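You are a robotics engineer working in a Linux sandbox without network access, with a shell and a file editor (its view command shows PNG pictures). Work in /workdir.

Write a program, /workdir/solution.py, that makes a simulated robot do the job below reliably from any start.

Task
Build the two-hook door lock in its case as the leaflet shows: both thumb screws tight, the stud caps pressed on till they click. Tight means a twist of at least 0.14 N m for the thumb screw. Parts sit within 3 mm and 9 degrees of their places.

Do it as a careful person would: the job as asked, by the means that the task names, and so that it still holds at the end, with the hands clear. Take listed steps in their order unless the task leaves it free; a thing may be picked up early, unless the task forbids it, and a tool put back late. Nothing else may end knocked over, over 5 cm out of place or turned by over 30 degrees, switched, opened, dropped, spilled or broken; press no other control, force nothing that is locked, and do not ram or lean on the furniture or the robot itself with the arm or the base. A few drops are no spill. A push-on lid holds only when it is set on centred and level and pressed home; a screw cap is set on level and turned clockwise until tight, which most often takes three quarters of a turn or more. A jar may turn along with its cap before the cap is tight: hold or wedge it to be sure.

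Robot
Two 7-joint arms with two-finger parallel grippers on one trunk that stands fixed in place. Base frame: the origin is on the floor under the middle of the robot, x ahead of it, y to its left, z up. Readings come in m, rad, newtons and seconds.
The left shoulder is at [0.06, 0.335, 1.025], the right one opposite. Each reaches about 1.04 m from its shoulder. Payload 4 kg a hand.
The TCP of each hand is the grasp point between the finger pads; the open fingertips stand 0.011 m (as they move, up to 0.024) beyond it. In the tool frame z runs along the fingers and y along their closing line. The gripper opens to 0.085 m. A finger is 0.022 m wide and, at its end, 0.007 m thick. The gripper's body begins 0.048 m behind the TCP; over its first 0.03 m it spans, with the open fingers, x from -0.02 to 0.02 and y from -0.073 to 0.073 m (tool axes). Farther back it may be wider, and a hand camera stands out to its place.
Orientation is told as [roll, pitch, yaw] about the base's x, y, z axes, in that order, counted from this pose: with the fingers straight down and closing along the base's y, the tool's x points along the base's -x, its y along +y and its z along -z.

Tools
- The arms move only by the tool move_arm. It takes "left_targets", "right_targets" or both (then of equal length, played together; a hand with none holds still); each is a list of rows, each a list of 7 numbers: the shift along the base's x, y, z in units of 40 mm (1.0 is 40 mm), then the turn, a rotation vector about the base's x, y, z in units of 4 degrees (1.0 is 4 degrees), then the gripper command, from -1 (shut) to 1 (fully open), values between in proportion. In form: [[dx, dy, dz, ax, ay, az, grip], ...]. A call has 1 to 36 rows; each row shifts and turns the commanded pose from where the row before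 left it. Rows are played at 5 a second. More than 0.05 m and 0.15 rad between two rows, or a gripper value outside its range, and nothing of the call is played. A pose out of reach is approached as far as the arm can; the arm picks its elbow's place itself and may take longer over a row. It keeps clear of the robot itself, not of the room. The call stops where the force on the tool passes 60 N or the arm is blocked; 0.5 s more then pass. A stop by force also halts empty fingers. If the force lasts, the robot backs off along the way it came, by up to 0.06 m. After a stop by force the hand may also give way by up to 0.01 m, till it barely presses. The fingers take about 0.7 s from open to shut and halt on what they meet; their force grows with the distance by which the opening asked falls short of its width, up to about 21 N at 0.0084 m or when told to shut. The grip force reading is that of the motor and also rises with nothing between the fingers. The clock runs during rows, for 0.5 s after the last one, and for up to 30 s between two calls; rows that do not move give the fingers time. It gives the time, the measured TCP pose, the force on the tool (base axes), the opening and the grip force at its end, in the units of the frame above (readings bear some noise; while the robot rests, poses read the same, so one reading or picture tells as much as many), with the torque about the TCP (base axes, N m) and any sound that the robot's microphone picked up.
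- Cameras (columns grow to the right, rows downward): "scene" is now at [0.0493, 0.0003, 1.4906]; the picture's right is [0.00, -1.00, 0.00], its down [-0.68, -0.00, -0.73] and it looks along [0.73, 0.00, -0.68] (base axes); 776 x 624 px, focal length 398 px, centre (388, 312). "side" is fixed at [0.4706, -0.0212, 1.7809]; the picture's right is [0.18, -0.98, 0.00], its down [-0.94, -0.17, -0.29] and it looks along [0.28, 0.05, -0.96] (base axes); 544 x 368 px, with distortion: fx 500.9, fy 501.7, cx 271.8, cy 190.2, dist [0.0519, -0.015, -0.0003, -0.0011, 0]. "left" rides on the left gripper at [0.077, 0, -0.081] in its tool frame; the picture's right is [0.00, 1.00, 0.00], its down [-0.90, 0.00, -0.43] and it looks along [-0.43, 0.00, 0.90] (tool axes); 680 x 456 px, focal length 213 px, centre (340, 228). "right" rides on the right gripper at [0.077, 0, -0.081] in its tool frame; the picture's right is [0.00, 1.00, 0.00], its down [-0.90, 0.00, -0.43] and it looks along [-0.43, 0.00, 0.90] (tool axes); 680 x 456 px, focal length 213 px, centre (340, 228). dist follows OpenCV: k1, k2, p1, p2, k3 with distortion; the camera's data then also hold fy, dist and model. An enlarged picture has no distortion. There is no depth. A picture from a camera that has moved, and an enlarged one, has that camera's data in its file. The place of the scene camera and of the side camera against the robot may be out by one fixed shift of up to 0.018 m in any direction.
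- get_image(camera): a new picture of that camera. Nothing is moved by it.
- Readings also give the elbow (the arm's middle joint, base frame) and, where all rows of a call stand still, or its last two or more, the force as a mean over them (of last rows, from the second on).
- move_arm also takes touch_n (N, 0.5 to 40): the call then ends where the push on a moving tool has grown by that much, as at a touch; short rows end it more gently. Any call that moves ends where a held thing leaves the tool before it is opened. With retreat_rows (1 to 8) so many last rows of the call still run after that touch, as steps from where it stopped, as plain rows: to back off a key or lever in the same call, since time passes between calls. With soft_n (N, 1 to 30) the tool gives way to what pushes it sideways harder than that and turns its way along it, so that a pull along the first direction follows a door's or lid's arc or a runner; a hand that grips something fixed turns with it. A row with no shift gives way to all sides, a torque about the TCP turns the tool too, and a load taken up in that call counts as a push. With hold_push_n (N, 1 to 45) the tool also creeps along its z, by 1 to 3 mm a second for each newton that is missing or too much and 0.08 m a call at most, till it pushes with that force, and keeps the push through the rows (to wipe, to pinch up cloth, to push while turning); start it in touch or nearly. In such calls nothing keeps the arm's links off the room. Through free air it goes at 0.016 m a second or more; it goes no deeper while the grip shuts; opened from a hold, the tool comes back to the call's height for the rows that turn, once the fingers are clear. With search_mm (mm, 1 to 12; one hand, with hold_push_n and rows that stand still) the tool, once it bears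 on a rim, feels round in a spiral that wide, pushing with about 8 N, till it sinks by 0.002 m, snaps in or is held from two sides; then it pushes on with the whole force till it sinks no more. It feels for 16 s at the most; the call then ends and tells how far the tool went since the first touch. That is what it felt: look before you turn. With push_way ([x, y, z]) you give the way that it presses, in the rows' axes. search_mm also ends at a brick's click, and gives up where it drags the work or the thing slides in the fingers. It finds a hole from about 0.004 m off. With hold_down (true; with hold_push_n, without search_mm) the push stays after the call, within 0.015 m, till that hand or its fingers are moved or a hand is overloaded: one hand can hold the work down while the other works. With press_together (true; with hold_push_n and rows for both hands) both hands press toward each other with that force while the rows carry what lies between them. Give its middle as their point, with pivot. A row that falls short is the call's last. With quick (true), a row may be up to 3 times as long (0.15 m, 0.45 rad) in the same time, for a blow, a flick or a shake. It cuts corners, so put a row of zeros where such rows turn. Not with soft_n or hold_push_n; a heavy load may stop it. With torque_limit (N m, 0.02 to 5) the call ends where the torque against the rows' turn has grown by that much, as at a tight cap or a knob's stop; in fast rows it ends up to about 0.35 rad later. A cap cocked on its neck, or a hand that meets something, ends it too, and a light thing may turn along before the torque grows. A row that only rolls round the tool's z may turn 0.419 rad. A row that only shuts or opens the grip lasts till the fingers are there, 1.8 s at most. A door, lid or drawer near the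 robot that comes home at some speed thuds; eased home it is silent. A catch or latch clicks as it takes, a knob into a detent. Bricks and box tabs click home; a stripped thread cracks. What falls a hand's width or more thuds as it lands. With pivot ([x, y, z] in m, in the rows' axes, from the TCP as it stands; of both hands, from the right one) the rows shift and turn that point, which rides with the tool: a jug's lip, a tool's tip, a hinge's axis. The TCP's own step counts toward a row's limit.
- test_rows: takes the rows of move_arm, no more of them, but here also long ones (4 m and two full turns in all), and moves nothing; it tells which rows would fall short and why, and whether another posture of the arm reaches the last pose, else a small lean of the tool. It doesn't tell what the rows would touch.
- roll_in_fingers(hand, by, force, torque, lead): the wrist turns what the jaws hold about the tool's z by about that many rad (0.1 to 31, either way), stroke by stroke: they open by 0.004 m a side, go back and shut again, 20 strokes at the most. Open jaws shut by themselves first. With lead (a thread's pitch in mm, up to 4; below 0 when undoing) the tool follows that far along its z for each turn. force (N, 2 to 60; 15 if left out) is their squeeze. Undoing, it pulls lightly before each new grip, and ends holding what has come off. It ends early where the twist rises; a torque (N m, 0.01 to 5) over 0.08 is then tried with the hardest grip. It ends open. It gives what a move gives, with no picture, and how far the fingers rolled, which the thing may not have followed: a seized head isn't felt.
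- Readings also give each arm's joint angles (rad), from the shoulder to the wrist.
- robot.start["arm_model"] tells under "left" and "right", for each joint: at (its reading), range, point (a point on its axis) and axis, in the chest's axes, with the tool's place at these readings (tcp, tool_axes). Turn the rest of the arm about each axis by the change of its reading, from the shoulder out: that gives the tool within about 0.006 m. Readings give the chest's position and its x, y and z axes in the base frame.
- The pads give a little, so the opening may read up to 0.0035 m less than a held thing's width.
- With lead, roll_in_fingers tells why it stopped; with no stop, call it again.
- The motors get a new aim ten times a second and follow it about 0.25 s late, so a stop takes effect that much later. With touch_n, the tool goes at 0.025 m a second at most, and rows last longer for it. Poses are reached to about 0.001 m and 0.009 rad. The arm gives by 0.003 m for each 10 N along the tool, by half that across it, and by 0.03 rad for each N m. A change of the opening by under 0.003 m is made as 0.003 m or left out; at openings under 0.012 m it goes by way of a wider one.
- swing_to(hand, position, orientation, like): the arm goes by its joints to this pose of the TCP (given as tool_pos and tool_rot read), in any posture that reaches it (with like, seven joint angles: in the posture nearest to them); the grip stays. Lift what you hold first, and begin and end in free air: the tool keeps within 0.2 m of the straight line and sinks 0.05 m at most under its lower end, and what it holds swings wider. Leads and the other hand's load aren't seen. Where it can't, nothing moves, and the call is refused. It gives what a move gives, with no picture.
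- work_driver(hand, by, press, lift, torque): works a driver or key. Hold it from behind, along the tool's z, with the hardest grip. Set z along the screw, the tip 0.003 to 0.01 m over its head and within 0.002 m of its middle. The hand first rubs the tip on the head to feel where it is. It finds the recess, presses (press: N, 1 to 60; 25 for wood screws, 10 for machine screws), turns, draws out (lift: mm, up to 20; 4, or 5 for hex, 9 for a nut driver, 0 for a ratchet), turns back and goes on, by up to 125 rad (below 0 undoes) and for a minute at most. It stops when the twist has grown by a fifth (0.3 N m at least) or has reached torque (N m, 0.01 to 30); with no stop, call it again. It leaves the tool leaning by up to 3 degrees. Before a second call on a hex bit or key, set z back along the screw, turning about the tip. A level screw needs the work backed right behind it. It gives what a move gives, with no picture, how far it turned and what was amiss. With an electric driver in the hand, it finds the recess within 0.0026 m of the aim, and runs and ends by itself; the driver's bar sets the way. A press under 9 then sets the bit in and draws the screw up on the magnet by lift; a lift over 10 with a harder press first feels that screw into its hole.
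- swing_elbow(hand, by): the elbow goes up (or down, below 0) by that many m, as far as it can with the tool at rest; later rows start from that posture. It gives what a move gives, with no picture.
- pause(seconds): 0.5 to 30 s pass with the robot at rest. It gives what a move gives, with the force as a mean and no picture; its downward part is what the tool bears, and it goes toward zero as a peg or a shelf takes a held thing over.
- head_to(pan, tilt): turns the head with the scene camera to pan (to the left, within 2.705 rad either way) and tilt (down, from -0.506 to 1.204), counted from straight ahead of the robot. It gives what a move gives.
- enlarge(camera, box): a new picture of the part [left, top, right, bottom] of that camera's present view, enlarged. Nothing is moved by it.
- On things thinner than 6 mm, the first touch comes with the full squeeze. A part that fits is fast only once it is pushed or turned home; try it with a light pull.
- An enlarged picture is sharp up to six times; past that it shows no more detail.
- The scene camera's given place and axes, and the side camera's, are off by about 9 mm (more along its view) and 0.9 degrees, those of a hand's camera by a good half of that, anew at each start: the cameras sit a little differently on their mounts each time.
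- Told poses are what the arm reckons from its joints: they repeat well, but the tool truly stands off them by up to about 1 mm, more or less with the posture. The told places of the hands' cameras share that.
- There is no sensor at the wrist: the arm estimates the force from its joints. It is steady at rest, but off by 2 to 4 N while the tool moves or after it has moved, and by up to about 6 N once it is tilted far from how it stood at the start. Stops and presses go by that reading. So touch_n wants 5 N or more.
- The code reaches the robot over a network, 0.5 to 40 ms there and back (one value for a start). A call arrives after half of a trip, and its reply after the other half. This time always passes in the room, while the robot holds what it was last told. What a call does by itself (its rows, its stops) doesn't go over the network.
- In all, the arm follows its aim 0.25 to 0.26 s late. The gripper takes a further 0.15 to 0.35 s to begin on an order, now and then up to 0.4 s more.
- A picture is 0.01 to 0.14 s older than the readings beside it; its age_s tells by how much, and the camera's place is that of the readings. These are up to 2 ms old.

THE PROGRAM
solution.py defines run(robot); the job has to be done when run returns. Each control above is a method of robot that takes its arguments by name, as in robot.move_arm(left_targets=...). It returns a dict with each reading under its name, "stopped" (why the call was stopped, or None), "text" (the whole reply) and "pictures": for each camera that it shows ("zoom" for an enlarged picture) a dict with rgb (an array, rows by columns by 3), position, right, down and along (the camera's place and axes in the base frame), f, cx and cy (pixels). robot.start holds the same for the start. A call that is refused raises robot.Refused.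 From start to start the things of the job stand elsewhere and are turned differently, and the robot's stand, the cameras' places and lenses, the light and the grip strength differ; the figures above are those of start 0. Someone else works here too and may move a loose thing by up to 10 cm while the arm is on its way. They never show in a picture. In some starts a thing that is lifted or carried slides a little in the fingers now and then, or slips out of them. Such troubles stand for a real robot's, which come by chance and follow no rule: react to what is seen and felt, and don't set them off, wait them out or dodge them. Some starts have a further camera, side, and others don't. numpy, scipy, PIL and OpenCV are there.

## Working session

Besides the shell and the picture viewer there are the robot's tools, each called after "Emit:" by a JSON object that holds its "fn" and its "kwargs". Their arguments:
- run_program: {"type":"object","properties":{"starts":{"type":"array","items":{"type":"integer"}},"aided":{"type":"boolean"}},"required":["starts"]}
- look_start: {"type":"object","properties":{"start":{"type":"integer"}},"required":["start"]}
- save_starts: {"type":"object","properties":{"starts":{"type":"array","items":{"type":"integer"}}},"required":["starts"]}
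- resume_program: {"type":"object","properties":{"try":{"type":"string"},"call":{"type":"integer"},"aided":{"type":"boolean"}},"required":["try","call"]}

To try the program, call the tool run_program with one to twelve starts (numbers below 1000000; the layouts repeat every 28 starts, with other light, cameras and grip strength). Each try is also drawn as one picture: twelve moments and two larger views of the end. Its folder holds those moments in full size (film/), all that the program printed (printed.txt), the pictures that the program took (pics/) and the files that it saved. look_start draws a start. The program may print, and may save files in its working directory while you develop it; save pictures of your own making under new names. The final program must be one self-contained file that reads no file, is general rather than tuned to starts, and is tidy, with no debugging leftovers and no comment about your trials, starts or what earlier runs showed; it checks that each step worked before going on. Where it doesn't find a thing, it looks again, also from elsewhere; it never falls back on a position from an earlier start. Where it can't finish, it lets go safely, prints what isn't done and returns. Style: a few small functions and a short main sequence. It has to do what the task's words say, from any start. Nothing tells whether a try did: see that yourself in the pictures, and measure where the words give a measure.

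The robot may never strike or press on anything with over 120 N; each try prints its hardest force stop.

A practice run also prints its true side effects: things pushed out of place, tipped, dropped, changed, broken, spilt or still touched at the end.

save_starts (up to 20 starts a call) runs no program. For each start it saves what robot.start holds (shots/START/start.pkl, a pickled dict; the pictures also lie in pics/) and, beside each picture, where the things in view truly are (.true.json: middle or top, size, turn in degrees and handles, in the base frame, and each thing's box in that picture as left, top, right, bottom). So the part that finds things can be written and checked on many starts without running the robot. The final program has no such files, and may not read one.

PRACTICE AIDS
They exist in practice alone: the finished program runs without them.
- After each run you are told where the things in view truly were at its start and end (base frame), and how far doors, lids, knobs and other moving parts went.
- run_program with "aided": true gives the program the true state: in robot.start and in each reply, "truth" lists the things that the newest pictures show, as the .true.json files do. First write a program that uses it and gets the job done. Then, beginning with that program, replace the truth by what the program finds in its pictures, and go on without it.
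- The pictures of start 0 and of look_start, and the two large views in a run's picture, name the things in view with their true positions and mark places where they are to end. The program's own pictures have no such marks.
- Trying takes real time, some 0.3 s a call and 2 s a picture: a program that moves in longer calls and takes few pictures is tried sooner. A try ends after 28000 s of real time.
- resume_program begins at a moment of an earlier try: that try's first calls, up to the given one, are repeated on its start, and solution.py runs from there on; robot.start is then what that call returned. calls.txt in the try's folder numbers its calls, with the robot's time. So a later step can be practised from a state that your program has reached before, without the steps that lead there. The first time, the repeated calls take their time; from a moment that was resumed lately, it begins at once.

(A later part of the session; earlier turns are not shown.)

Emit:
{"fn": "run_program", "kwargs": {"starts": [15,20,13,7,27,9,0,4,2,11,12,18], "aided": true}}

```text
start 15: the program ran to its end; ended at 456 s after 286 calls; force stops 1, the hardest at 60 N; side effects: wl handle is still touched; picture: runs/027_start15/film.png
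truly, at the start (base frame, m): lock case middle [0.682, -0.043, 0.754], turned 91.0 degrees; lock hook middle [0.757, 0.449, 0.748], turned -82.0 degrees; guide block middle [0.602, 0.482, 0.748], turned 89.0 degrees; lock hook middle [0.553, 0.33, 0.748], turned 40.0 degrees; guide block middle [0.642, 0.119, 0.748], turned -147.0 degrees; drive hub middle [0.607, 0.163, 0.748], turned -126.0 degrees; strike plunger middle [0.845, 0.35, 0.745], turned 179.0 degrees; detent block middle [0.573, 0.415, 0.747], turned -4.0 degrees; drive bar middle [0.666, 0.312, 0.753], turned -115.0 degrees; faceplate middle [0.529, 0.037, 0.749], turned -91.0 degrees; lock cover middle [0.736, 0.28, 0.764], turned -115.0 degrees; square spindle middle [0.785, -0.255, 0.765], turned -90.0 degrees; backplate middle [0.695, -0.312, 0.744], turned -3.0 degrees; key cylinder middle [0.626, -0.384, 0.751], turned -16.0 degrees; thumb lever middle [0.777, -0.051, 0.748], turned 102.0 degrees; pull handle middle [0.805, 0.058, 0.761], turned 90.0 degrees
truly, at the end (base frame, m): lock case middle [0.611, -0.01, 0.754], turned -70.0 degrees; lock hook middle [0.757, 0.449, 0.748], turned -82.0 degrees; guide block middle [0.602, 0.482, 0.748], turned 89.0 degrees; lock hook middle [0.553, 0.33, 0.748], turned 40.0 degrees; guide block middle [0.642, 0.119, 0.748], turned -147.0 degrees; drive hub middle [0.607, 0.163, 0.748], turned -126.0 degrees; strike plunger middle [0.582, 0.011, 0.748], turned -70.0 degrees; detent block middle [0.573, 0.415, 0.747], turned -4.0 degrees; drive bar middle [0.666, 0.312, 0.753], turned -115.0 degrees; faceplate middle [0.529, 0.037, 0.749], turned -91.0 degrees; lock cover middle [0.613, -0.01, 0.775], turned -70.0 degrees; square spindle middle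 [0.785, -0.255, 0.765], turned -90.0 degrees; backplate middle [0.616, -0.008, 0.768], turned -71.0 degrees; key cylinder middle [0.626, -0.384, 0.751], turned -16.0 degrees; thumb lever middle [0.777, -0.051, 0.748], turned 102.0 degrees; pull handle middle [0.807, 0.058, 0.761], turned 90.0 degrees
Trouble: the right arm was stopped.
Trouble: the right arm was stopped.
Trouble: the right arm was stopped.

start 20: the program ran to its end; ended at 618 s after 361 calls; force stops 0; side effects: none; picture: runs/027_start20/film.png
truly, at the start (base frame, m): lock case middle [0.724, -0.044, 0.754], turned -103.0 degrees; lock hook middle [0.558, 0.231, 0.748], turned 136.0 degrees; guide block middle [0.533, 0.315, 0.748], turned 32.0 degrees; lock hook middle [0.631, 0.006, 0.748], turned -4.0 degrees; guide block middle [0.686, 0.338, 0.748], turned -174.0 degrees; drive hub middle [0.638, 0.219, 0.748], turned -110.0 degrees; strike plunger middle [0.546, 0.396, 0.745], turned -94.0 degrees; detent block middle [0.66, 0.115, 0.747], turned 84.0 degrees; drive bar middle [0.706, 0.178, 0.753], turned -86.0 degrees; faceplate middle [0.532, 0.046, 0.749], turned -98.0 degrees; lock cover middle [0.767, 0.214, 0.764], turned -85.0 degrees; square spindle middle [0.785, -0.355, 0.765], turned -90.0 degrees; backplate middle [0.687, -0.283, 0.744], turned -80.0 degrees; key cylinder middle [0.808, -0.453, 0.751], turned 71.0 degrees; thumb lever middle [0.683, -0.411, 0.748], turned 135.0 degrees; pull handle middle [0.58, -0.181, 0.761], turned 64.0 degrees
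truly, at the end (base frame, m): lock case middle [0.551, 0.04, 0.754], turned 90.0 degrees; lock hook middle [0.558, 0.231, 0.748], turned 136.0 degrees; guide block middle [0.533, 0.315, 0.748], turned 32.0 degrees; lock hook middle [0.631, 0.006, 0.748], turned -4.0 degrees; guide block middle [0.686, 0.338, 0.748], turned -174.0 degrees; drive hub middle [0.638, 0.219, 0.748], turned -110.0 degrees; strike plunger middle [0.546, 0.396, 0.745], turned -94.0 degrees; detent block middle [0.66, 0.115, 0.747], turned 84.0 degrees; drive bar middle [0.54, 0.041, 0.751], turned -91.0 degrees; faceplate middle [0.586, -0.399, 0.749], turned 90.0 degrees; lock cover middle [0.55, 0.04, 0.775], turned 90.0 degrees; square spindle middle [0.785, -0.355, 0.765], turned -90.0 degrees; backplate middle [0.687, -0.283, 0.744], turned -80.0 degrees; key cylinder middle [0.808, -0.453, 0.751], turned 71.0 degrees; thumb lever middle [0.683, -0.411, 0.748], turned 135.0 degrees; pull handle middle [0.58, -0.181, 0.761], turned 64.0 degrees
Trouble: the fingers did not close on the bar.
Trouble: the bar slipped out of the fingers.

start 13: the program did not end by itself; ended at 66 s after 56 calls; force stops 0; side effects: none; picture: runs/027_start13/film.png
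truly, at the start (base frame, m): lock case middle [0.688, -0.06, 0.754], turned 109.0 degrees; lock hook middle [0.881, 0.208, 0.748], turned -90.0 degrees; guide block middle [0.628, 0.163, 0.748], turned -43.0 degrees; lock hook middle [0.533, 0.375, 0.748], turned 168.0 degrees; guide block middle [0.612, 0.342, 0.748], turned -18.0 degrees; drive hub middle [0.502, 0.103, 0.748], turned -179.0 degrees; strike plunger middle [0.594, 0.25, 0.745], turned -79.0 degrees; detent block middle [0.616, 0.302, 0.747], turned 25.0 degrees; drive bar middle [0.698, 0.205, 0.753], turned -90.0 degrees; faceplate middle [0.569, -0.002, 0.749], turned -95.0 degrees; lock cover middle [0.775, 0.205, 0.764], turned -90.0 degrees; square spindle middle [0.785, -0.355, 0.765], turned -90.0 degrees; backplate middle [0.699, -0.311, 0.744], turned -93.0 degrees; key cylinder middle [0.595, -0.357, 0.751], turned 159.0 degrees; thumb lever middle [0.612, -0.24, 0.748], turned -65.0 degrees; pull handle middle [0.588, -0.477, 0.761], turned -156.0 degrees
truly, at the end (base frame, m): lock case middle [0.688, -0.06, 0.754], turned 109.0 degrees; lock hook middle [0.881, 0.208, 0.748], turned -90.0 degrees; guide block middle [0.628, 0.163, 0.748], turned -43.0 degrees; lock hook middle [0.533, 0.375, 0.748], turned 168.0 degrees; guide block middle [0.612, 0.342, 0.748], turned -18.0 degrees; drive hub middle [0.502, 0.103, 0.748], turned -179.0 degrees; strike plunger middle [0.594, 0.25, 0.745], turned -79.0 degrees; detent block middle [0.616, 0.302, 0.747], turned 25.0 degrees; drive bar middle [0.698, 0.205, 0.753], turned -90.0 degrees; faceplate middle [0.569, -0.002, 0.749], turned -95.0 degrees; lock cover middle [0.775, 0.205, 0.764], turned -90.0 degrees; square spindle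 middle [0.785, -0.355, 0.765], turned -90.0 degrees; backplate middle [0.699, -0.311, 0.744], turned -93.0 degrees; key cylinder middle [0.595, -0.357, 0.751], turned 159.0 degrees; thumb lever middle [0.612, -0.24, 0.748], turned -65.0 degrees; pull handle middle [0.588, -0.477, 0.761], turned -156.0 degrees

start 7: the program ran to its end; ended at 396 s after 225 calls; force stops 0; side effects: none; picture: runs/027_start7/film.png
truly, at the start (base frame, m): lock case middle [0.68, -0.121, 0.754], turned 89.0 degrees; lock hook middle [0.626, 0.11, 0.748], turned -65.0 degrees; guide block middle [0.544, 0.354, 0.748], turned 157.0 degrees; lock hook middle [0.78, -0.116, 0.748], turned -49.0 degrees; guide block middle [0.655, 0.269, 0.748], turned 156.0 degrees; drive hub middle [0.671, 0.041, 0.748], turned -17.0 degrees; strike plunger middle [0.534, 0.292, 0.745], turned 80.0 degrees; detent block middle [0.601, 0.013, 0.747], turned -123.0 degrees; drive bar middle [0.702, 0.16, 0.753], turned -91.0 degrees; faceplate middle [0.547, -0.1, 0.749], turned -90.0 degrees; lock cover middle [0.852, 0.252, 0.754], turned 149.0 degrees; square spindle middle [0.785, -0.405, 0.765], turned -90.0 degrees; backplate middle [0.712, -0.361, 0.744], turned -92.0 degrees; key cylinder middle [0.764, -0.234, 0.751], turned -80.0 degrees; thumb lever middle [0.903, -0.465, 0.748], turned -164.0 degrees; pull handle middle [0.67, -0.502, 0.761], turned -147.0 degrees
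truly, at the end (base frame, m): lock case middle [0.551, -0.07, 0.754], turned -80.0 degrees; lock hook middle [0.626, 0.11, 0.748], turned -65.0 degrees; guide block middle [0.544, 0.354, 0.748], turned 157.0 degrees; lock hook middle [0.78, -0.116, 0.748], turned -49.0 degrees; guide block middle [0.655, 0.269, 0.748], turned 156.0 degrees; drive hub middle [0.671, 0.041, 0.748], turned -17.0 degrees; strike plunger middle [0.534, 0.292, 0.745], turned 80.0 degrees; detent block middle [0.601, 0.013, 0.747], turned -123.0 degrees; drive bar middle [0.702, 0.16, 0.753], turned -91.0 degrees; faceplate middle [0.596, 0.243, 0.749], turned -120.0 degrees; lock cover middle [0.554, -0.07, 0.775], turned -80.0 degrees; square spindle middle [0.785, -0.405, 0.765], turned -90.0 degrees; backplate middle [0.712, -0.361, 0.744], turned -92.0 degrees; key cylinder middle [0.764, -0.234, 0.751], turned -80.0 degrees; thumb lever middle [0.903, -0.465, 0.748], turned -164.0 degrees; pull handle middle [0.67, -0.502, 0.761], turned -147.0 degrees

start 27: the program did not end by itself; ended at 110 s after 93 calls; force stops 0; side effects: none; picture: runs/027_start27/film.png
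truly, at the start (base frame, m): lock case middle [0.703, -0.025, 0.754], turned -83.0 degrees; lock hook middle [0.604, 0.012, 0.748], turned 12.0 degrees; guide block middle [0.529, 0.312, 0.748], turned 136.0 degrees; lock hook middle [0.53, 0.392, 0.748], turned -169.0 degrees; guide block middle [0.629, 0.365, 0.748], turned 115.0 degrees; drive hub middle [0.676, 0.14, 0.748], turned -97.0 degrees; strike plunger middle [0.618, 0.107, 0.745], turned -147.0 degrees; detent block middle [0.592, 0.202, 0.747], turned 138.0 degrees; drive bar middle [0.694, 0.25, 0.753], turned -76.0 degrees; faceplate middle [0.52, -0.05, 0.749], turned 79.0 degrees; lock cover middle [0.768, 0.268, 0.764], turned -76.0 degrees; square spindle middle [0.785, -0.305, 0.765], turned -90.0 degrees; backplate middle [0.654, -0.239, 0.744], turned -137.0 degrees; key cylinder middle [0.848, -0.256, 0.751], turned -30.0 degrees; thumb lever middle [0.788, -0.043, 0.748], turned 105.0 degrees; pull handle middle [0.577, -0.443, 0.761], turned -105.0 degrees
truly, at the end (base frame, m): lock case middle [0.703, -0.025, 0.754], turned -83.0 degrees; lock hook middle [0.604, 0.012, 0.748], turned 12.0 degrees; guide block middle [0.529, 0.312, 0.748], turned 136.0 degrees; lock hook middle [0.53, 0.392, 0.748], turned -169.0 degrees; guide block middle [0.629, 0.365, 0.748], turned 115.0 degrees; drive hub middle [0.676, 0.14, 0.748], turned -97.0 degrees; strike plunger middle [0.618, 0.107, 0.745], turned -147.0 degrees; detent block middle [0.592, 0.202, 0.747], turned 138.0 degrees; drive bar middle [0.694, 0.25, 0.753], turned -76.0 degrees; faceplate middle [0.52, -0.05, 0.749], turned 79.0 degrees; lock cover middle [0.768, 0.268, 0.764], turned -76.0 degrees; square spindle middle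 [0.785, -0.305, 0.765], turned -90.0 degrees; backplate middle [0.654, -0.239, 0.744], turned -137.0 degrees; key cylinder middle [0.848, -0.256, 0.751], turned -30.0 degrees; thumb lever middle [0.788, -0.043, 0.748], turned 105.0 degrees; pull handle middle [0.577, -0.443, 0.761], turned -105.0 degrees

start 9: the program ran to its end; ended at 258 s after 149 calls; force stops 0; side effects: none; picture: runs/027_start9/film.png
truly, at the start (base frame, m): lock case middle [0.671, -0.056, 0.754], turned -88.0 degrees; lock hook middle [0.528, 0.205, 0.748], turned 35.0 degrees; guide block middle [0.621, 0.384, 0.748], turned 123.0 degrees; lock hook middle [0.517, 0.35, 0.748], turned 73.0 degrees; guide block middle [0.548, 0.279, 0.748], turned 129.0 degrees; drive hub middle [0.593, 0.291, 0.748], turned -59.0 degrees; strike plunger middle [0.671, 0.127, 0.745], turned -177.0 degrees; detent block middle [0.876, 0.216, 0.747], turned 146.0 degrees; drive bar middle [0.695, 0.251, 0.753], turned -89.0 degrees; faceplate middle [0.554, -0.055, 0.749], turned 65.0 degrees; lock cover middle [0.788, 0.021, 0.754], turned 85.0 degrees; square spindle middle [0.785, -0.355, 0.765], turned -90.0 degrees; backplate middle [0.688, -0.287, 0.744], turned -83.0 degrees; key cylinder middle [0.543, -0.408, 0.751], turned 97.0 degrees; thumb lever middle [0.553, -0.365, 0.748], turned 9.0 degrees; pull handle middle [0.62, -0.269, 0.761], turned -86.0 degrees
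truly, at the end (base frame, m): lock case middle [0.591, -0.019, 0.754], turned 90.0 degrees; lock hook middle [0.528, 0.205, 0.748], turned 35.0 degrees; guide block middle [0.621, 0.384, 0.748], turned 123.0 degrees; lock hook middle [0.517, 0.35, 0.748], turned 73.0 degrees; guide block middle [0.548, 0.279, 0.748], turned 129.0 degrees; drive hub middle [0.593, 0.291, 0.748], turned -59.0 degrees; strike plunger middle [0.671, 0.127, 0.745], turned -177.0 degrees; detent block middle [0.602, 0.01, 0.75], turned 91.0 degrees; drive bar middle [0.695, 0.251, 0.753], turned -89.0 degrees; faceplate middle [0.74, -0.435, 0.749], turned 180.0 degrees; lock cover middle [0.589, -0.019, 0.775], turned 90.0 degrees; square spindle middle [0.785, -0.355, 0.765], turned -90.0 degrees; backplate middle [0.688, -0.287, 0.744], turned -83.0 degrees; key cylinder middle [0.543, -0.408, 0.751], turned 97.0 degrees; thumb lever middle [0.553, -0.365, 0.748], turned 9.0 degrees; pull handle middle [0.62, -0.269, 0.761], turned -86.0 degrees

start 0: the program did not end by itself; ended at 65 s after 55 calls; force stops 0; side effects: none; picture: runs/027_start0/film.png
truly, at the start (base frame, m): lock case middle [0.752, 0.008, 0.754], turned -94.0 degrees; lock hook middle [0.619, 0.213, 0.748], turned -76.0 degrees; guide block middle [0.598, 0.067, 0.748], turned 54.0 degrees; lock hook middle [0.707, 0.395, 0.748], turned 4.0 degrees; guide block middle [0.683, 0.174, 0.748], turned -177.0 degrees; drive hub middle [0.541, 0.234, 0.748], turned 137.0 degrees; strike plunger middle [0.586, 0.359, 0.745], turned 170.0 degrees; detent block middle [0.564, 0.411, 0.747], turned -107.0 degrees; drive bar middle [0.743, 0.239, 0.753], turned -90.0 degrees; faceplate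 middle [0.612, -0.102, 0.749], turned -92.0 degrees; lock cover middle [0.825, 0.248, 0.764], turned 90.0 degrees; square spindle middle [0.835, -0.305, 0.765], turned -90.0 degrees; backplate middle [0.767, -0.224, 0.744], turned -104.0 degrees; key cylinder middle [0.604, -0.307, 0.751], turned 158.0 degrees; thumb lever middle [0.705, -0.384, 0.748], turned 175.0 degrees; pull handle middle [0.679, -0.191, 0.761], turned 105.0 degrees
truly, at the end (base frame, m): lock case middle [0.752, 0.008, 0.754], turned -94.0 degrees; lock hook middle [0.619, 0.213, 0.748], turned -76.0 degrees; guide block middle [0.598, 0.067, 0.748], turned 54.0 degrees; lock hook middle [0.707, 0.395, 0.748], turned 4.0 degrees; guide block middle [0.683, 0.174, 0.748], turned -177.0 degrees; drive hub middle [0.541, 0.234, 0.748], turned 137.0 degrees; strike plunger middle [0.586, 0.359, 0.745], turned 170.0 degrees; detent block middle [0.564, 0.411, 0.747], turned -107.0 degrees; drive bar middle [0.743, 0.239, 0.753], turned -90.0 degrees; faceplate middle [0.612, -0.102, 0.749], turned -92.0 degrees; lock cover middle [0.825, 0.248, 0.764], turned 90.0 degrees; square spindle middle [0.835, -0.305, 0.765], turned -90.0 degrees; backplate middle [0.767, -0.224, 0.744], turned -104.0 degrees; key cylinder middle [0.604, -0.307, 0.751], turned 158.0 degrees; thumb lever middle [0.705, -0.384, 0.748], turned 175.0 degrees; pull handle middle [0.679, -0.191, 0.761], turned 105.0 degrees

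start 4: the program ran to its end; ended at 259 s after 163 calls; force stops 0; side effects: none; picture: runs/027_start4/film.png
truly, at the start (base frame, m): lock case middle [0.7, -0.1, 0.754], turned -90.0 degrees; lock hook middle [0.588, 0.063, 0.748], turned 135.0 degrees; guide block middle [0.517, 0.165, 0.748], turned 35.0 degrees; lock hook middle [0.678, 0.316, 0.748], turned 7.0 degrees; guide block middle [0.62, -0.141, 0.748], turned 143.0 degrees; drive hub middle [0.524, 0.303, 0.748], turned 79.0 degrees; strike plunger middle [0.601, 0.137, 0.745], turned -144.0 degrees; detent block middle [0.766, -0.077, 0.747], turned -89.0 degrees; drive bar middle [0.698, 0.14, 0.753], turned -89.0 degrees; faceplate middle [0.558, -0.154, 0.749], turned 90.0 degrees; lock cover middle [0.775, 0.14, 0.764], turned -89.0 degrees; square spindle middle [0.785, -0.405, 0.765], turned -90.0 degrees; backplate middle [0.695, -0.318, 0.744], turned -96.0 degrees; key cylinder middle [0.845, -0.411, 0.751], turned 9.0 degrees; thumb lever middle [0.689, -0.46, 0.748], turned -144.0 degrees; pull handle middle [0.591, -0.476, 0.761], turned -68.0 degrees
truly, at the end (base frame, m): lock case middle [0.64, -0.019, 0.754], turned 120.0 degrees; lock hook middle [0.588, 0.23, 0.748], turned 120.0 degrees; guide block middle [0.517, 0.165, 0.748], turned 35.0 degrees; lock hook middle [0.678, 0.316, 0.748], turned 7.0 degrees; guide block middle [0.62, -0.141, 0.748], turned 143.0 degrees; drive hub middle [0.524, 0.303, 0.748], turned 79.0 degrees; strike plunger middle [0.601, 0.137, 0.745], turned -144.0 degrees; detent block middle [0.766, -0.077, 0.747], turned -89.0 degrees; drive bar middle [0.698, 0.14, 0.753], turned -89.0 degrees; faceplate middle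 [0.558, -0.154, 0.749], turned 90.0 degrees; lock cover middle [0.639, -0.021, 0.775], turned 120.0 degrees; square spindle middle [0.785, -0.405, 0.765], turned -90.0 degrees; backplate middle [0.695, -0.318, 0.744], turned -96.0 degrees; key cylinder middle [0.845, -0.411, 0.751], turned 9.0 degrees; thumb lever middle [0.689, -0.46, 0.748], turned -144.0 degrees; pull handle middle [0.591, -0.476, 0.761], turned -68.0 degrees

start 2: the program ran to its end; ended at 433 s after 236 calls; force stops 0; side effects: wl cover is still touched; picture: runs/027_start2/film.png
truly, at the start (base frame, m): lock case middle [0.7, -0.15, 0.754], turned -90.0 degrees; lock hook middle [0.631, 0.229, 0.748], turned -171.0 degrees; guide block middle [0.638, -0.017, 0.748], turned -42.0 degrees; lock hook middle [0.629, 0.071, 0.748], turned -172.0 degrees; guide block middle [0.633, -0.227, 0.748], turned 59.0 degrees; drive hub middle [0.607, -0.143, 0.748], turned 50.0 degrees; strike plunger middle [0.542, 0.061, 0.745], turned -99.0 degrees; detent block middle [0.6, -0.09, 0.747], turned 154.0 degrees; drive bar middle [0.698, 0.105, 0.753], turned -101.0 degrees; faceplate middle [0.536, -0.126, 0.749], turned -91.0 degrees; lock cover middle [0.753, 0.201, 0.761], turned -88.0 degrees; square spindle middle [0.785, -0.455, 0.765], turned -90.0 degrees; backplate middle [0.723, -0.393, 0.744], turned -86.0 degrees; key cylinder middle [0.827, -0.531, 0.751], turned -129.0 degrees; thumb lever middle [0.547, -0.327, 0.748], turned 70.0 degrees; pull handle middle [0.594, -0.399, 0.761], turned -85.0 degrees
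truly, at the end (base frame, m): lock case middle [0.7, -0.15, 0.754], turned 90.0 degrees; lock hook middle [0.631, 0.229, 0.748], turned -171.0 degrees; guide block middle [0.638, -0.017, 0.748], turned -42.0 degrees; lock hook middle [0.629, 0.071, 0.748], turned -172.0 degrees; guide block middle [0.633, -0.227, 0.748], turned 59.0 degrees; drive hub middle [0.607, -0.143, 0.748], turned 50.0 degrees; strike plunger middle [0.542, 0.061, 0.745], turned -99.0 degrees; detent block middle [0.6, -0.09, 0.747], turned 154.0 degrees; drive bar middle [0.688, 0.117, 0.749], turned -76.0 degrees; faceplate middle [0.536, -0.126, 0.749], turned -91.0 degrees; lock cover middle [0.755, 0.199, 0.761], turned -82.0 degrees; square spindle middle [0.785, -0.455, 0.765], turned -90.0 degrees; backplate middle [0.723, -0.393, 0.744], turned -86.0 degrees; key cylinder middle [0.827, -0.531, 0.751], turned -129.0 degrees; thumb lever middle [0.547, -0.327, 0.748], turned 70.0 degrees; pull handle middle [0.594, -0.399, 0.761], turned -85.0 degrees
Trouble: the cover slipped out of the fingers.
Trouble: the fingers did not close on the cover.
Trouble: the fingers did not close on the cover.

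start 11: the program did not end by itself; ended at 68 s after 55 calls; force stops 0; side effects: none; picture: runs/027_start11/film.png
truly, at the start (base frame, m): lock case middle [0.69, -0.009, 0.754], turned 162.0 degrees; lock hook middle [0.616, 0.385, 0.748], turned 20.0 degrees; guide block middle [0.841, 0.348, 0.748], turned 95.0 degrees; lock hook middle [0.517, 0.344, 0.748], turned -146.0 degrees; guide block middle [0.754, 0.436, 0.748], turned -99.0 degrees; drive hub middle [0.693, 0.192, 0.748], turned 85.0 degrees; strike plunger middle [0.72, 0.112, 0.745], turned 21.0 degrees; detent block middle [0.793, 0.127, 0.747], turned -90.0 degrees; drive bar middle [0.698, 0.305, 0.753], turned -90.0 degrees; faceplate middle [0.525, 0.033, 0.749], turned 96.0 degrees; lock cover middle [0.614, 0.474, 0.754], turned 4.0 degrees; square spindle middle [0.785, -0.255, 0.765], turned -90.0 degrees; backplate middle [0.694, -0.174, 0.744], turned -88.0 degrees; key cylinder middle [0.684, -0.289, 0.751], turned -87.0 degrees; thumb lever middle [0.836, -0.2, 0.748], turned 80.0 degrees; pull handle middle [0.657, -0.383, 0.761], turned -53.0 degrees
truly, at the end (base frame, m): lock case middle [0.69, -0.009, 0.754], turned 162.0 degrees; lock hook middle [0.616, 0.385, 0.748], turned 20.0 degrees; guide block middle [0.841, 0.348, 0.748], turned 95.0 degrees; lock hook middle [0.517, 0.344, 0.748], turned -146.0 degrees; guide block middle [0.754, 0.436, 0.748], turned -99.0 degrees; drive hub middle [0.693, 0.192, 0.748], turned 85.0 degrees; strike plunger middle [0.72, 0.112, 0.745], turned 21.0 degrees; detent block middle [0.793, 0.127, 0.747], turned -90.0 degrees; drive bar middle [0.698, 0.305, 0.753], turned -90.0 degrees; faceplate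 middle [0.525, 0.033, 0.749], turned 96.0 degrees; lock cover middle [0.614, 0.474, 0.754], turned 4.0 degrees; square spindle middle [0.785, -0.255, 0.765], turned -90.0 degrees; backplate middle [0.694, -0.174, 0.744], turned -88.0 degrees; key cylinder middle [0.684, -0.289, 0.751], turned -87.0 degrees; thumb lever middle [0.836, -0.2, 0.748], turned 80.0 degrees; pull handle middle [0.657, -0.383, 0.761], turned -53.0 degrees

start 12: the program ran to its end; ended at 158 s after 94 calls; force stops 0; side effects: none; picture: runs/027_start12/film.png
truly, at the start (base frame, m): lock case middle [0.666, 0.03, 0.754], turned 91.0 degrees; lock hook middle [0.607, 0.361, 0.748], turned -88.0 degrees; guide block middle [0.818, 0.404, 0.748], turned 179.0 degrees; lock hook middle [0.57, 0.215, 0.748], turned 173.0 degrees; guide block middle [0.604, -0.084, 0.748], turned -61.0 degrees; drive hub middle [0.647, 0.418, 0.748], turned 175.0 degrees; strike plunger middle [0.577, 0.299, 0.745], turned -138.0 degrees; detent block middle [0.784, 0.016, 0.747], turned 17.0 degrees; drive bar middle [0.705, 0.244, 0.753], turned -96.0 degrees; faceplate middle [0.559, 0.011, 0.749], turned -93.0 degrees; lock cover middle [0.781, 0.236, 0.764], turned -96.0 degrees; square spindle middle [0.785, -0.305, 0.765], turned -90.0 degrees; backplate middle [0.661, -0.193, 0.744], turned -72.0 degrees; key cylinder middle [0.743, -0.161, 0.751], turned 73.0 degrees; thumb lever middle [0.516, -0.421, 0.748], turned 86.0 degrees; pull handle middle [0.676, -0.378, 0.761], turned 102.0 degrees
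truly, at the end (base frame, m): lock case middle [0.63, 0.06, 0.754], turned 90.0 degrees; lock hook middle [0.607, 0.361, 0.748], turned -88.0 degrees; guide block middle [0.818, 0.404, 0.748], turned 179.0 degrees; lock hook middle [0.57, 0.215, 0.748], turned 173.0 degrees; guide block middle [0.604, -0.084, 0.748], turned -61.0 degrees; drive hub middle [0.647, 0.418, 0.748], turned 175.0 degrees; strike plunger middle [0.577, 0.299, 0.745], turned -138.0 degrees; detent block middle [0.784, 0.016, 0.747], turned 17.0 degrees; drive bar middle [0.705, 0.244, 0.753], turned -96.0 degrees; faceplate middle [0.559, 0.011, 0.749], turned -93.0 degrees; lock cover middle [0.629, 0.06, 0.775], turned 90.0 degrees; square spindle middle [0.785, -0.305, 0.765], turned -90.0 degrees; backplate middle [0.661, -0.193, 0.744], turned -72.0 degrees; key cylinder middle [0.743, -0.161, 0.751], turned 73.0 degrees; thumb lever middle [0.516, -0.421, 0.748], turned 86.0 degrees; pull handle middle [0.676, -0.378, 0.761], turned 102.0 degrees

start 18: the program ran to its end; ended at 165 s after 100 calls; force stops 0; side effects: none; picture: runs/027_start18/film.png
truly, at the start (base frame, m): lock case middle [0.646, -0.066, 0.754], turned -70.0 degrees; lock hook middle [0.633, 0.155, 0.748], turned -177.0 degrees; guide block middle [0.652, 0.084, 0.748], turned -29.0 degrees; lock hook middle [0.532, 0.176, 0.748], turned -175.0 degrees; guide block middle [0.587, 0.116, 0.748], turned 14.0 degrees; drive hub middle [0.527, 0.329, 0.748], turned 125.0 degrees; strike plunger middle [0.6, 0.256, 0.745], turned 13.0 degrees; detent block middle [0.809, 0.119, 0.747], turned -6.0 degrees; drive bar middle [0.686, 0.202, 0.753], turned -90.0 degrees; faceplate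 middle [0.532, -0.036, 0.749], turned -94.0 degrees; lock cover middle [0.732, 0.351, 0.754], turned 174.0 degrees; square spindle middle [0.785, -0.355, 0.765], turned -90.0 degrees; backplate middle [0.761, -0.462, 0.744], turned 52.0 degrees; key cylinder middle [0.546, -0.309, 0.751], turned 169.0 degrees; thumb lever middle [0.526, -0.396, 0.748], turned -78.0 degrees; pull handle middle [0.65, -0.288, 0.761], turned 62.0 degrees
truly, at the end (base frame, m): lock case middle [0.611, -0.061, 0.754], turned -90.0 degrees; lock hook middle [0.633, 0.155, 0.748], turned -177.0 degrees; guide block middle [0.652, 0.084, 0.748], turned -29.0 degrees; lock hook middle [0.532, 0.176, 0.748], turned -175.0 degrees; guide block middle [0.587, 0.116, 0.748], turned 14.0 degrees; drive hub middle [0.527, 0.329, 0.748], turned 125.0 degrees; strike plunger middle [0.6, 0.256, 0.745], turned 13.0 degrees; detent block middle [0.809, 0.119, 0.747], turned -6.0 degrees; drive bar middle [0.686, 0.202, 0.753], turned -90.0 degrees; faceplate middle [0.532, -0.036, 0.749], turned -94.0 degrees; lock cover middle [0.613, -0.061, 0.775], turned -90.0 degrees; square spindle middle [0.785, -0.355, 0.765], turned -90.0 degrees; backplate middle [0.761, -0.462, 0.744], turned 52.0 degrees; key cylinder middle [0.546, -0.309, 0.751], turned 169.0 degrees; thumb lever middle [0.526, -0.396, 0.748], turned -78.0 degrees; pull handle middle [0.65, -0.288, 0.761], turned 62.0 degrees
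```

```bash
cd /workdir; for k in 13 27 0 11; do echo "== $k"; ls -la --time-style=full-iso runs/027_start$k | awk '{print $7,$5,$9}' | tail -14; cat runs/027_start$k/printed.txt | tail; tail -4 runs/027_start$k/log.txt | cut -c1-200; tail -2 runs/027_start$k/calls.txt | cut -c1-200; done; free -m; df -h /workdir /tmp | cat; dmesg 2>/dev/null | tail -5; cat /sys/fs/cgroup/memory.max /sys/fs/cgroup/memory.events 2>/dev/null
```

```text
== 13
  
13:46:11.186927648 4096 .
13:43:49.902921689 4096 ..
00:00:00.000000000 1054 calls.txt
13:43:07.006339842 1480 ck_0000.pkl
13:44:15.668775224 1968 ck_0032.pkl
13:45:59.033688596 292221 ck_0056.pkl
13:46:11.126927646 4096 film
00:00:00.000000000 1187120 film.png
13:45:59.033688596 473 log.txt
13:44:59.848535093 4096 pics
13:43:06.418840602 0 printed.txt
13:45:00.965074842 968016 s0056.pkl
13:43:05.879301606 116026 solution.py
44s c32 o0    gauge 0.82
44s c32 o0 STEP 2 survey
66s c56 o0 SURVEY wanted 22 found 22
66s c56 o0 STEP 3 set_up_case
55 66.4 s enlarge
56 66.4 s enlarge
== 27
  
13:48:06.314932504 4096 .
13:43:49.902921689 4096 ..
00:00:00.000000000 1744 calls.txt
13:43:49.858921687 1480 ck_0000.pkl
13:45:00.641916991 1968 ck_0032.pkl
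13:48:06.266932502 4096 film
00:00:00.000000000 1179273 film.png
13:47:30.726931003 670 log.txt
13:47:51.550551884 4096 pics
13:43:49.298083712 0 printed.txt
13:45:55.967420203 924779 s0056.pkl
13:47:25.113110245 1226969 s0078.pkl
13:43:48.684889823 116026 solution.py
44s c32 o0    gauge 0.56
44s c32 o0 STEP 2 survey
67s c56 o0 SURVEY wanted 22 found 21
99s c78 o0 SURVEY wanted ['faceplate', 'spindle', 'cap'] found [('spindle', '[ 785.2 -305.2  744. ] [ 0.   0.  89.6]'), ('cap', '[ 923.3 -266.2  740. ] [ 0.   0.  14.9]'), ('faceplate', '[514.5 -49.4 
92 110.3 s enlarge
93 110.4 s enlarge
== 0
  
13:45:55.158926972 4096 .
13:43:49.902921689 4096 ..
00:00:00.000000000 1032 calls.txt
13:42:28.264867302 1480 ck_0000.pkl
13:43:31.510147379 1968 ck_0031.pkl
13:45:32.226926005 292227 ck_0055.pkl
13:45:54.614926949 4096 film
00:00:00.000000000 1136123 film.png
13:45:32.226926005 430 log.txt
13:44:19.273838592 4096 pics
13:42:27.782918225 0 printed.txt
13:44:19.590986329 748001 s0055.pkl
13:42:27.275287025 116026 solution.py
42s c31 o0    gauge 0.91
42s c31 o0 STEP 2 survey
65s c55 o0 SURVEY wanted 22 found 22
65s c55 o0 STEP 3 set_up_case
54 65.3 s enlarge
55 65.4 s enlarge
== 11
  
13:46:50.298929298 4096 .
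13:43:49.902921689 4096 ..
00:00:00.000000000 1032 calls.txt
13:43:46.295193534 1480 ck_0000.pkl
13:44:57.454027341 1968 ck_0031.pkl
13:46:38.583561834 292234 ck_0055.pkl
13:46:50.270929297 4096 film
00:00:00.000000000 1182107 film.png
13:46:38.583561834 430 log.txt
13:45:49.226130861 4096 pics
13:43:45.663713382 0 printed.txt
13:45:49.576336262 988761 s0055.pkl
13:43:45.127392919 116026 solution.py
43s c31 o0    gauge 0.72
43s c31 o0 STEP 2 survey
67s c55 o0 SURVEY wanted 22 found 22
67s c55 o0 STEP 3 set_up_case
54 67.5 s enlarge
55 67.6 s enlarge
               total        used        free      shared  buff/cache   available
Mem:            3984         358        3506          13         359        3626
Swap:              0           0           0
Filesystem      Size  Used Avail Use% Mounted on
/dev/vda        252G  7.7G   74G  10% /
/dev/vda        252G  7.7G   74G  10% /
```

```bash
cd /workdir && sed -n '62,203p' src/10_geometry.py; sed -n '1,75p' src/30_vision.py
```

```text
def circle(r, x=0.0, y=0.0, corners=28):
    return heading(np.arange(corners) * 360 / corners).T * r + (x, y)


def rectangle(x0, x1, y0, y1, r=0.0):
    (x0, x1), (y0, y1) = sorted((x0, x1)), sorted((y0, y1))
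    corners = np.array([(x1 - r, y1 - r), (x0 + r, y1 - r), (x0 + r, y0 + r), (x1 - r, y0 + r)])
    if not r:
        return corners
    return np.array([c + r * heading(90 * k + a) for k, c in enumerate(corners) for a in (0, 30, 60, 90)])


def mirrored(half):
    """A whole outline from its half at x >= 0."""
    return np.array(list(half) + [(-x, y) for x, y in half[::-1] if x])


def box_crossing(low, high, points, way):
    """How far along its way each point's ray enters and leaves a box."""
    cuts = np.stack([(low - points) / (way + 1e-9), (high - points) / (way + 1e-9)])
    return np.maximum(cuts.min(0).max(-1), 0.5), cuts.max(0).min(-1)


class Solid:
    """An outline drawn out from low to high along an axis, whose place in the outline z then takes.

    top and foot are (height, inset) of a taper at that end; a hole takes material away and shows one rim."""

    def __init__(self, outline, low, high, top=None, foot=None, hole=False, rim=UPPER, along="z"):
        outline = np.array(outline, float)
        x, y = outline.T
        if (np.sum(x * np.roll(y, -1) - y * np.roll(x, -1)) < 0) != hole:
            outline = outline[::-1]
        outward = unit(np.roll(outline, -1, 0) - outline)[:, ::-1] * (1, -1)
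        before = np.roll(outward, 1, 0)
        mitre = (outward + before) / (1 + np.sum(outward * before, 1))[:, None]
        levels = [(low, foot[1]), (low + foot[0], 0)] if foot else [(low, 0)]
        levels += [(high - top[0], 0), (high, top[1])] if top else [(high, 0)]
        self.rings = np.array([np.c_[outline - mitre * inset, np.full(len(x), z)] for z, inset in levels])
        self.hole, self.rim, self.axes = hole, rim, {"x": [2, 1, 0], "y": [0, 2, 1], "z": [0, 1, 2]}[along]

    def edges(self):
        """The edges as (start, end, normal of one face, normal of the other)."""
        here, ahead = self.rings, np.roll(self.rings, -1, 1)
        sides = unit(np.cross(ahead[:-1] - here[:-1], here[1:] - here[:-1]))
        cap = np.broadcast_to((0.0, 0.0, 1.0), here[:1].shape)
        faces = np.concatenate([-cap, sides, cap])
        around = np.stack([here, ahead, faces[:-1], faces[1:]], 2)
        upright = np.stack([here[:-1], here[1:], sides, np.roll(sides, 1, 1)], 2)
        edges = around[self.rim] if self.hole else np.concatenate([around, upright])
        return edges.reshape(-1, 4, 3)[..., self.axes]

    def draw(self, mask, project):
        """Draws the solid's silhouette into a mask."""
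        rings = np.round(project(self.rings[..., self.axes]) * 16).astype(np.int32)
        walls = np.stack([rings[0], np.roll(rings[0], 1, 0), np.roll(rings[-1], 1, 0), rings[-1]], 1)
        for face in (*rings, *walls):
            cv2.fillPoly(mask, [face], 1, shift=4)

    def stamp(self, filled, corner):
        """Draws the solid into a voxel grid."""
        grid = filled.transpose(self.axes)
        rings = (self.rings - corner[self.axes]) / VOXEL
        heights = rings[:, 0, 2]
        for k in range(max(0, round(heights[0]) - self.hole), min(grid.shape[2], round(heights[-1]) + 1 + self.hole)):
            at = np.interp(k, heights, np.arange(len(rings)))
            below = min(int(at), len(rings) - 2)
            outline = rings[below] + (at - below) * (rings[below + 1] - rings[below])
            mask = np.zeros(grid.shape[:2], np.uint8)
            cv2.fillPoly(mask, [np.round(outline[:, 1::-1] * 16).astype(np.int32)], 1, shift=4)
            grid[:, :, k][mask > 0] = not self.hole


class Shape:
    """A rigid body made of solids, with its edges, its inside and points on its skin."""

    def __init__(self, *solids):
        self.solids = solids
        self.measure(np.concatenate([solid.edges() for solid in solids]))

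    def measure(self, edges):
        self.edges, one, other = edges, edges[:, 2], edges[:, 3]
        self.sharp = (np.sum(one * other, 1) < 0.6) | (np.maximum(one[:, 2], other[:, 2]) > 0.999)
        self.low, self.high = self.edges[:, 0].min(0), self.edges[:, 0].max(0)
        self.middle, self.radius = (self.low + self.high) / 2, norm(self.high - self.low) / 2
        self.corner = self.low - 2 * VOXEL
        self.corners = np.array(list(itertools.product(*zip(self.low, self.high))))

    @cached_property
    def filled(self):
        grid = np.zeros(np.ceil((self.high - self.corner) / VOXEL).astype(int) + 3, bool)
        for solid in self.solids:
            solid.stamp(grid, self.corner)
        return grid

    @cached_property
    def centroid(self):
        return np.argwhere(self.filled).mean(0) * VOXEL + self.corner

    @cached_property
    def core(self):
        return ndimage.binary_erosion(self.filled)

    @cached_property
    def skin(self):
        cells = np.argwhere(self.filled & ~self.core)
        cells = cells[np.random.default_rng(0).permutation(len(cells))]
        points = cells[np.unique(cells // 4, axis=0, return_index=True)[1]] * VOXEL + self.corner
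        return np.clip(points, self.low, self.high)

    def draw(self, mask, T, project):
        for solid in self.solids:
            if not solid.hole:
                solid.draw(mask, lambda points: project(apply(T, points)))

    def hides(self, points, eye):
        """Which of the points lie behind this body as seen from the eye (all in its frame)."""
        way = unit(eye - points)
        enter, leave = box_crossing(self.low, self.high, points, way)
        hidden = np.zeros(len(points), bool)
        crossing = np.flatnonzero(leave > enter)
        if len(crossing):
            steps = np.linspace(enter[crossing], leave[crossing], int(min(70, (leave - enter).max() / 0.7)) + 2)
            cells = np.round((points[crossing] + steps[..., None] * way[crossing] - self.corner) / VOXEL).astype(int)
            hidden[crossing] = self.core[cells[..., 0], cells[..., 1], cells[..., 2]].any(0)
        return hidden


class Assembly(Shape):
    """Several (shape, pose) pairs taken as one body."""

    def __init__(self, bodies):
        self.bodies = bodies
        self.measure(np.concatenate([shape.edges @ T[:3, :3].T + np.outer((1, 1, 0, 0), T[:3, 3]) for shape, T in bodies]))
        self.skin = np.concatenate([apply(T, shape.skin) for shape, T in bodies])

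    def draw(self, mask, T, project):
        for shape, place in self.bodies:
            shape.draw(mask, T @ place, project)

    def hides(self, points, eye):
        return np.any([shape.hides(apply(inv(T), points), apply(inv(T), eye)) for shape, T in self.bodies], 0)
# ---------------------------------------------------------------- fitting shapes to pictures

CHANCE_SUPPORT = 0.35


def greenness(rgb, least=0.06, surely=0.13):
    """From 0 to 1: how much a colour is that of the table."""
    red, green, blue = np.moveaxis(rgb, -1, 0)
    return np.clip(((green - np.maximum(red, blue)) / (green + 15) - least) / (surely - least), 0, 1)


def tint_of(rgb):
    """The gains that take a camera's colour cast out of a picture with the table in it."""
    small = cv2.resize(rgb.astype(np.float32), None, fx=0.2, fy=0.2, interpolation=cv2.INTER_AREA).reshape(-1, 3)
    green = greenness(small, 0.0, 1.0)
    table = np.median(small[green >= 0.7 * np.percentile(green, 95)], 0)
    return np.float32((0.81, 1, 0.81) * table[[1, 1, 1]] / table)


def balanced(rgb, tint):
    """A picture with its cast taken out and its exposure evened out on the table's green."""
    rgb = rgb * tint
    table = rgb[::4, ::4, 1][greenness(rgb[::4, ::4]) > 0.5]
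    return rgb * np.float32(170 / np.median(table)) if len(table) > 500 else rgb


class View:
    """A picture with its camera's pose, and the boxes of the hand (in the tool's frame) that stand in it."""

    def __init__(self, rgb, f, centre, camera, tool, boxes):
        self.rgb, self.f, self.centre = rgb, f, np.array(centre, float)
        self.camera, self.eye, self.tool, self.boxes = camera, camera[:3, 3], tool, boxes
        self.size = np.array(rgb.shape[1::-1])
        self.smooth = cv2.GaussianBlur(rgb, (0, 0), 0.8)

    def project(self, points):
        local = (points - self.eye) @ self.camera[:3, :3]
        return self.f * local[..., :2] / np.maximum(local[..., 2:], 1.0) + self.centre

    def cast(self, pixels, height):
        """Where the rays through pixels meet the level plane at a height."""
        pixels = (np.asarray(pixels, float) - self.centre) / self.f
        rays = np.concatenate([pixels, np.ones_like(pixels[..., :1])], -1) @ self.camera[:3, :3].T
        return self.eye + rays * (height - self.eye[2]) / np.minimum(rays[..., 2:], -0.05)

    def pixel_slopes(self, points):
        """How each point's pixel moves with the point: N x 2 x 3."""
        axes = self.camera[:3, :3].T
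        local = (points - self.eye) @ axes.T
        return self.f / local[:, 2, None, None] * (axes[:2] - (local[:, :2] / local[:, 2:])[..., None] * axes[2])

    def scale(self, point):
        """Pixels per mm at a point."""
        return self.f / max(1.0, (point - self.eye) @ self.camera[:3, 2])

    def colours(self, pixels):
        flat = pixels.reshape(len(pixels), -1, 2).astype(np.float32)
        values = cv2.remap(self.smooth, flat, None, cv2.INTER_LINEAR, borderMode=cv2.BORDER_REPLICATE)
        return values.reshape(pixels.shape[:-1] + (3,))

    def shows(self, points, others=()):
        """Which points are in the picture and behind neither the hand nor the other (shape, pose) pairs."""
        pixels = self.project(points)
        shown = np.all((pixels > 3) & (pixels < self.size - 4), 1)
        back = inv(self.tool)
        near = apply(back, points)[:, None]
        enter, leave = box_crossing(self.boxes[:, 0], self.boxes[:, 1], near, unit(apply(back, self.eye) - near))
        shown &= ~np.any(leave > enter, 1)
        for shape, T in others:
            back = inv(T)
            shown[shown] = ~shape.hides(apply(back, points[shown]), apply(back, self.eye))
        return shown

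    def silhouette(self, shape, T, margin=0, zoom=1.0):
        """The shape's mask in a window round it, and that window's top left pixel."""
```

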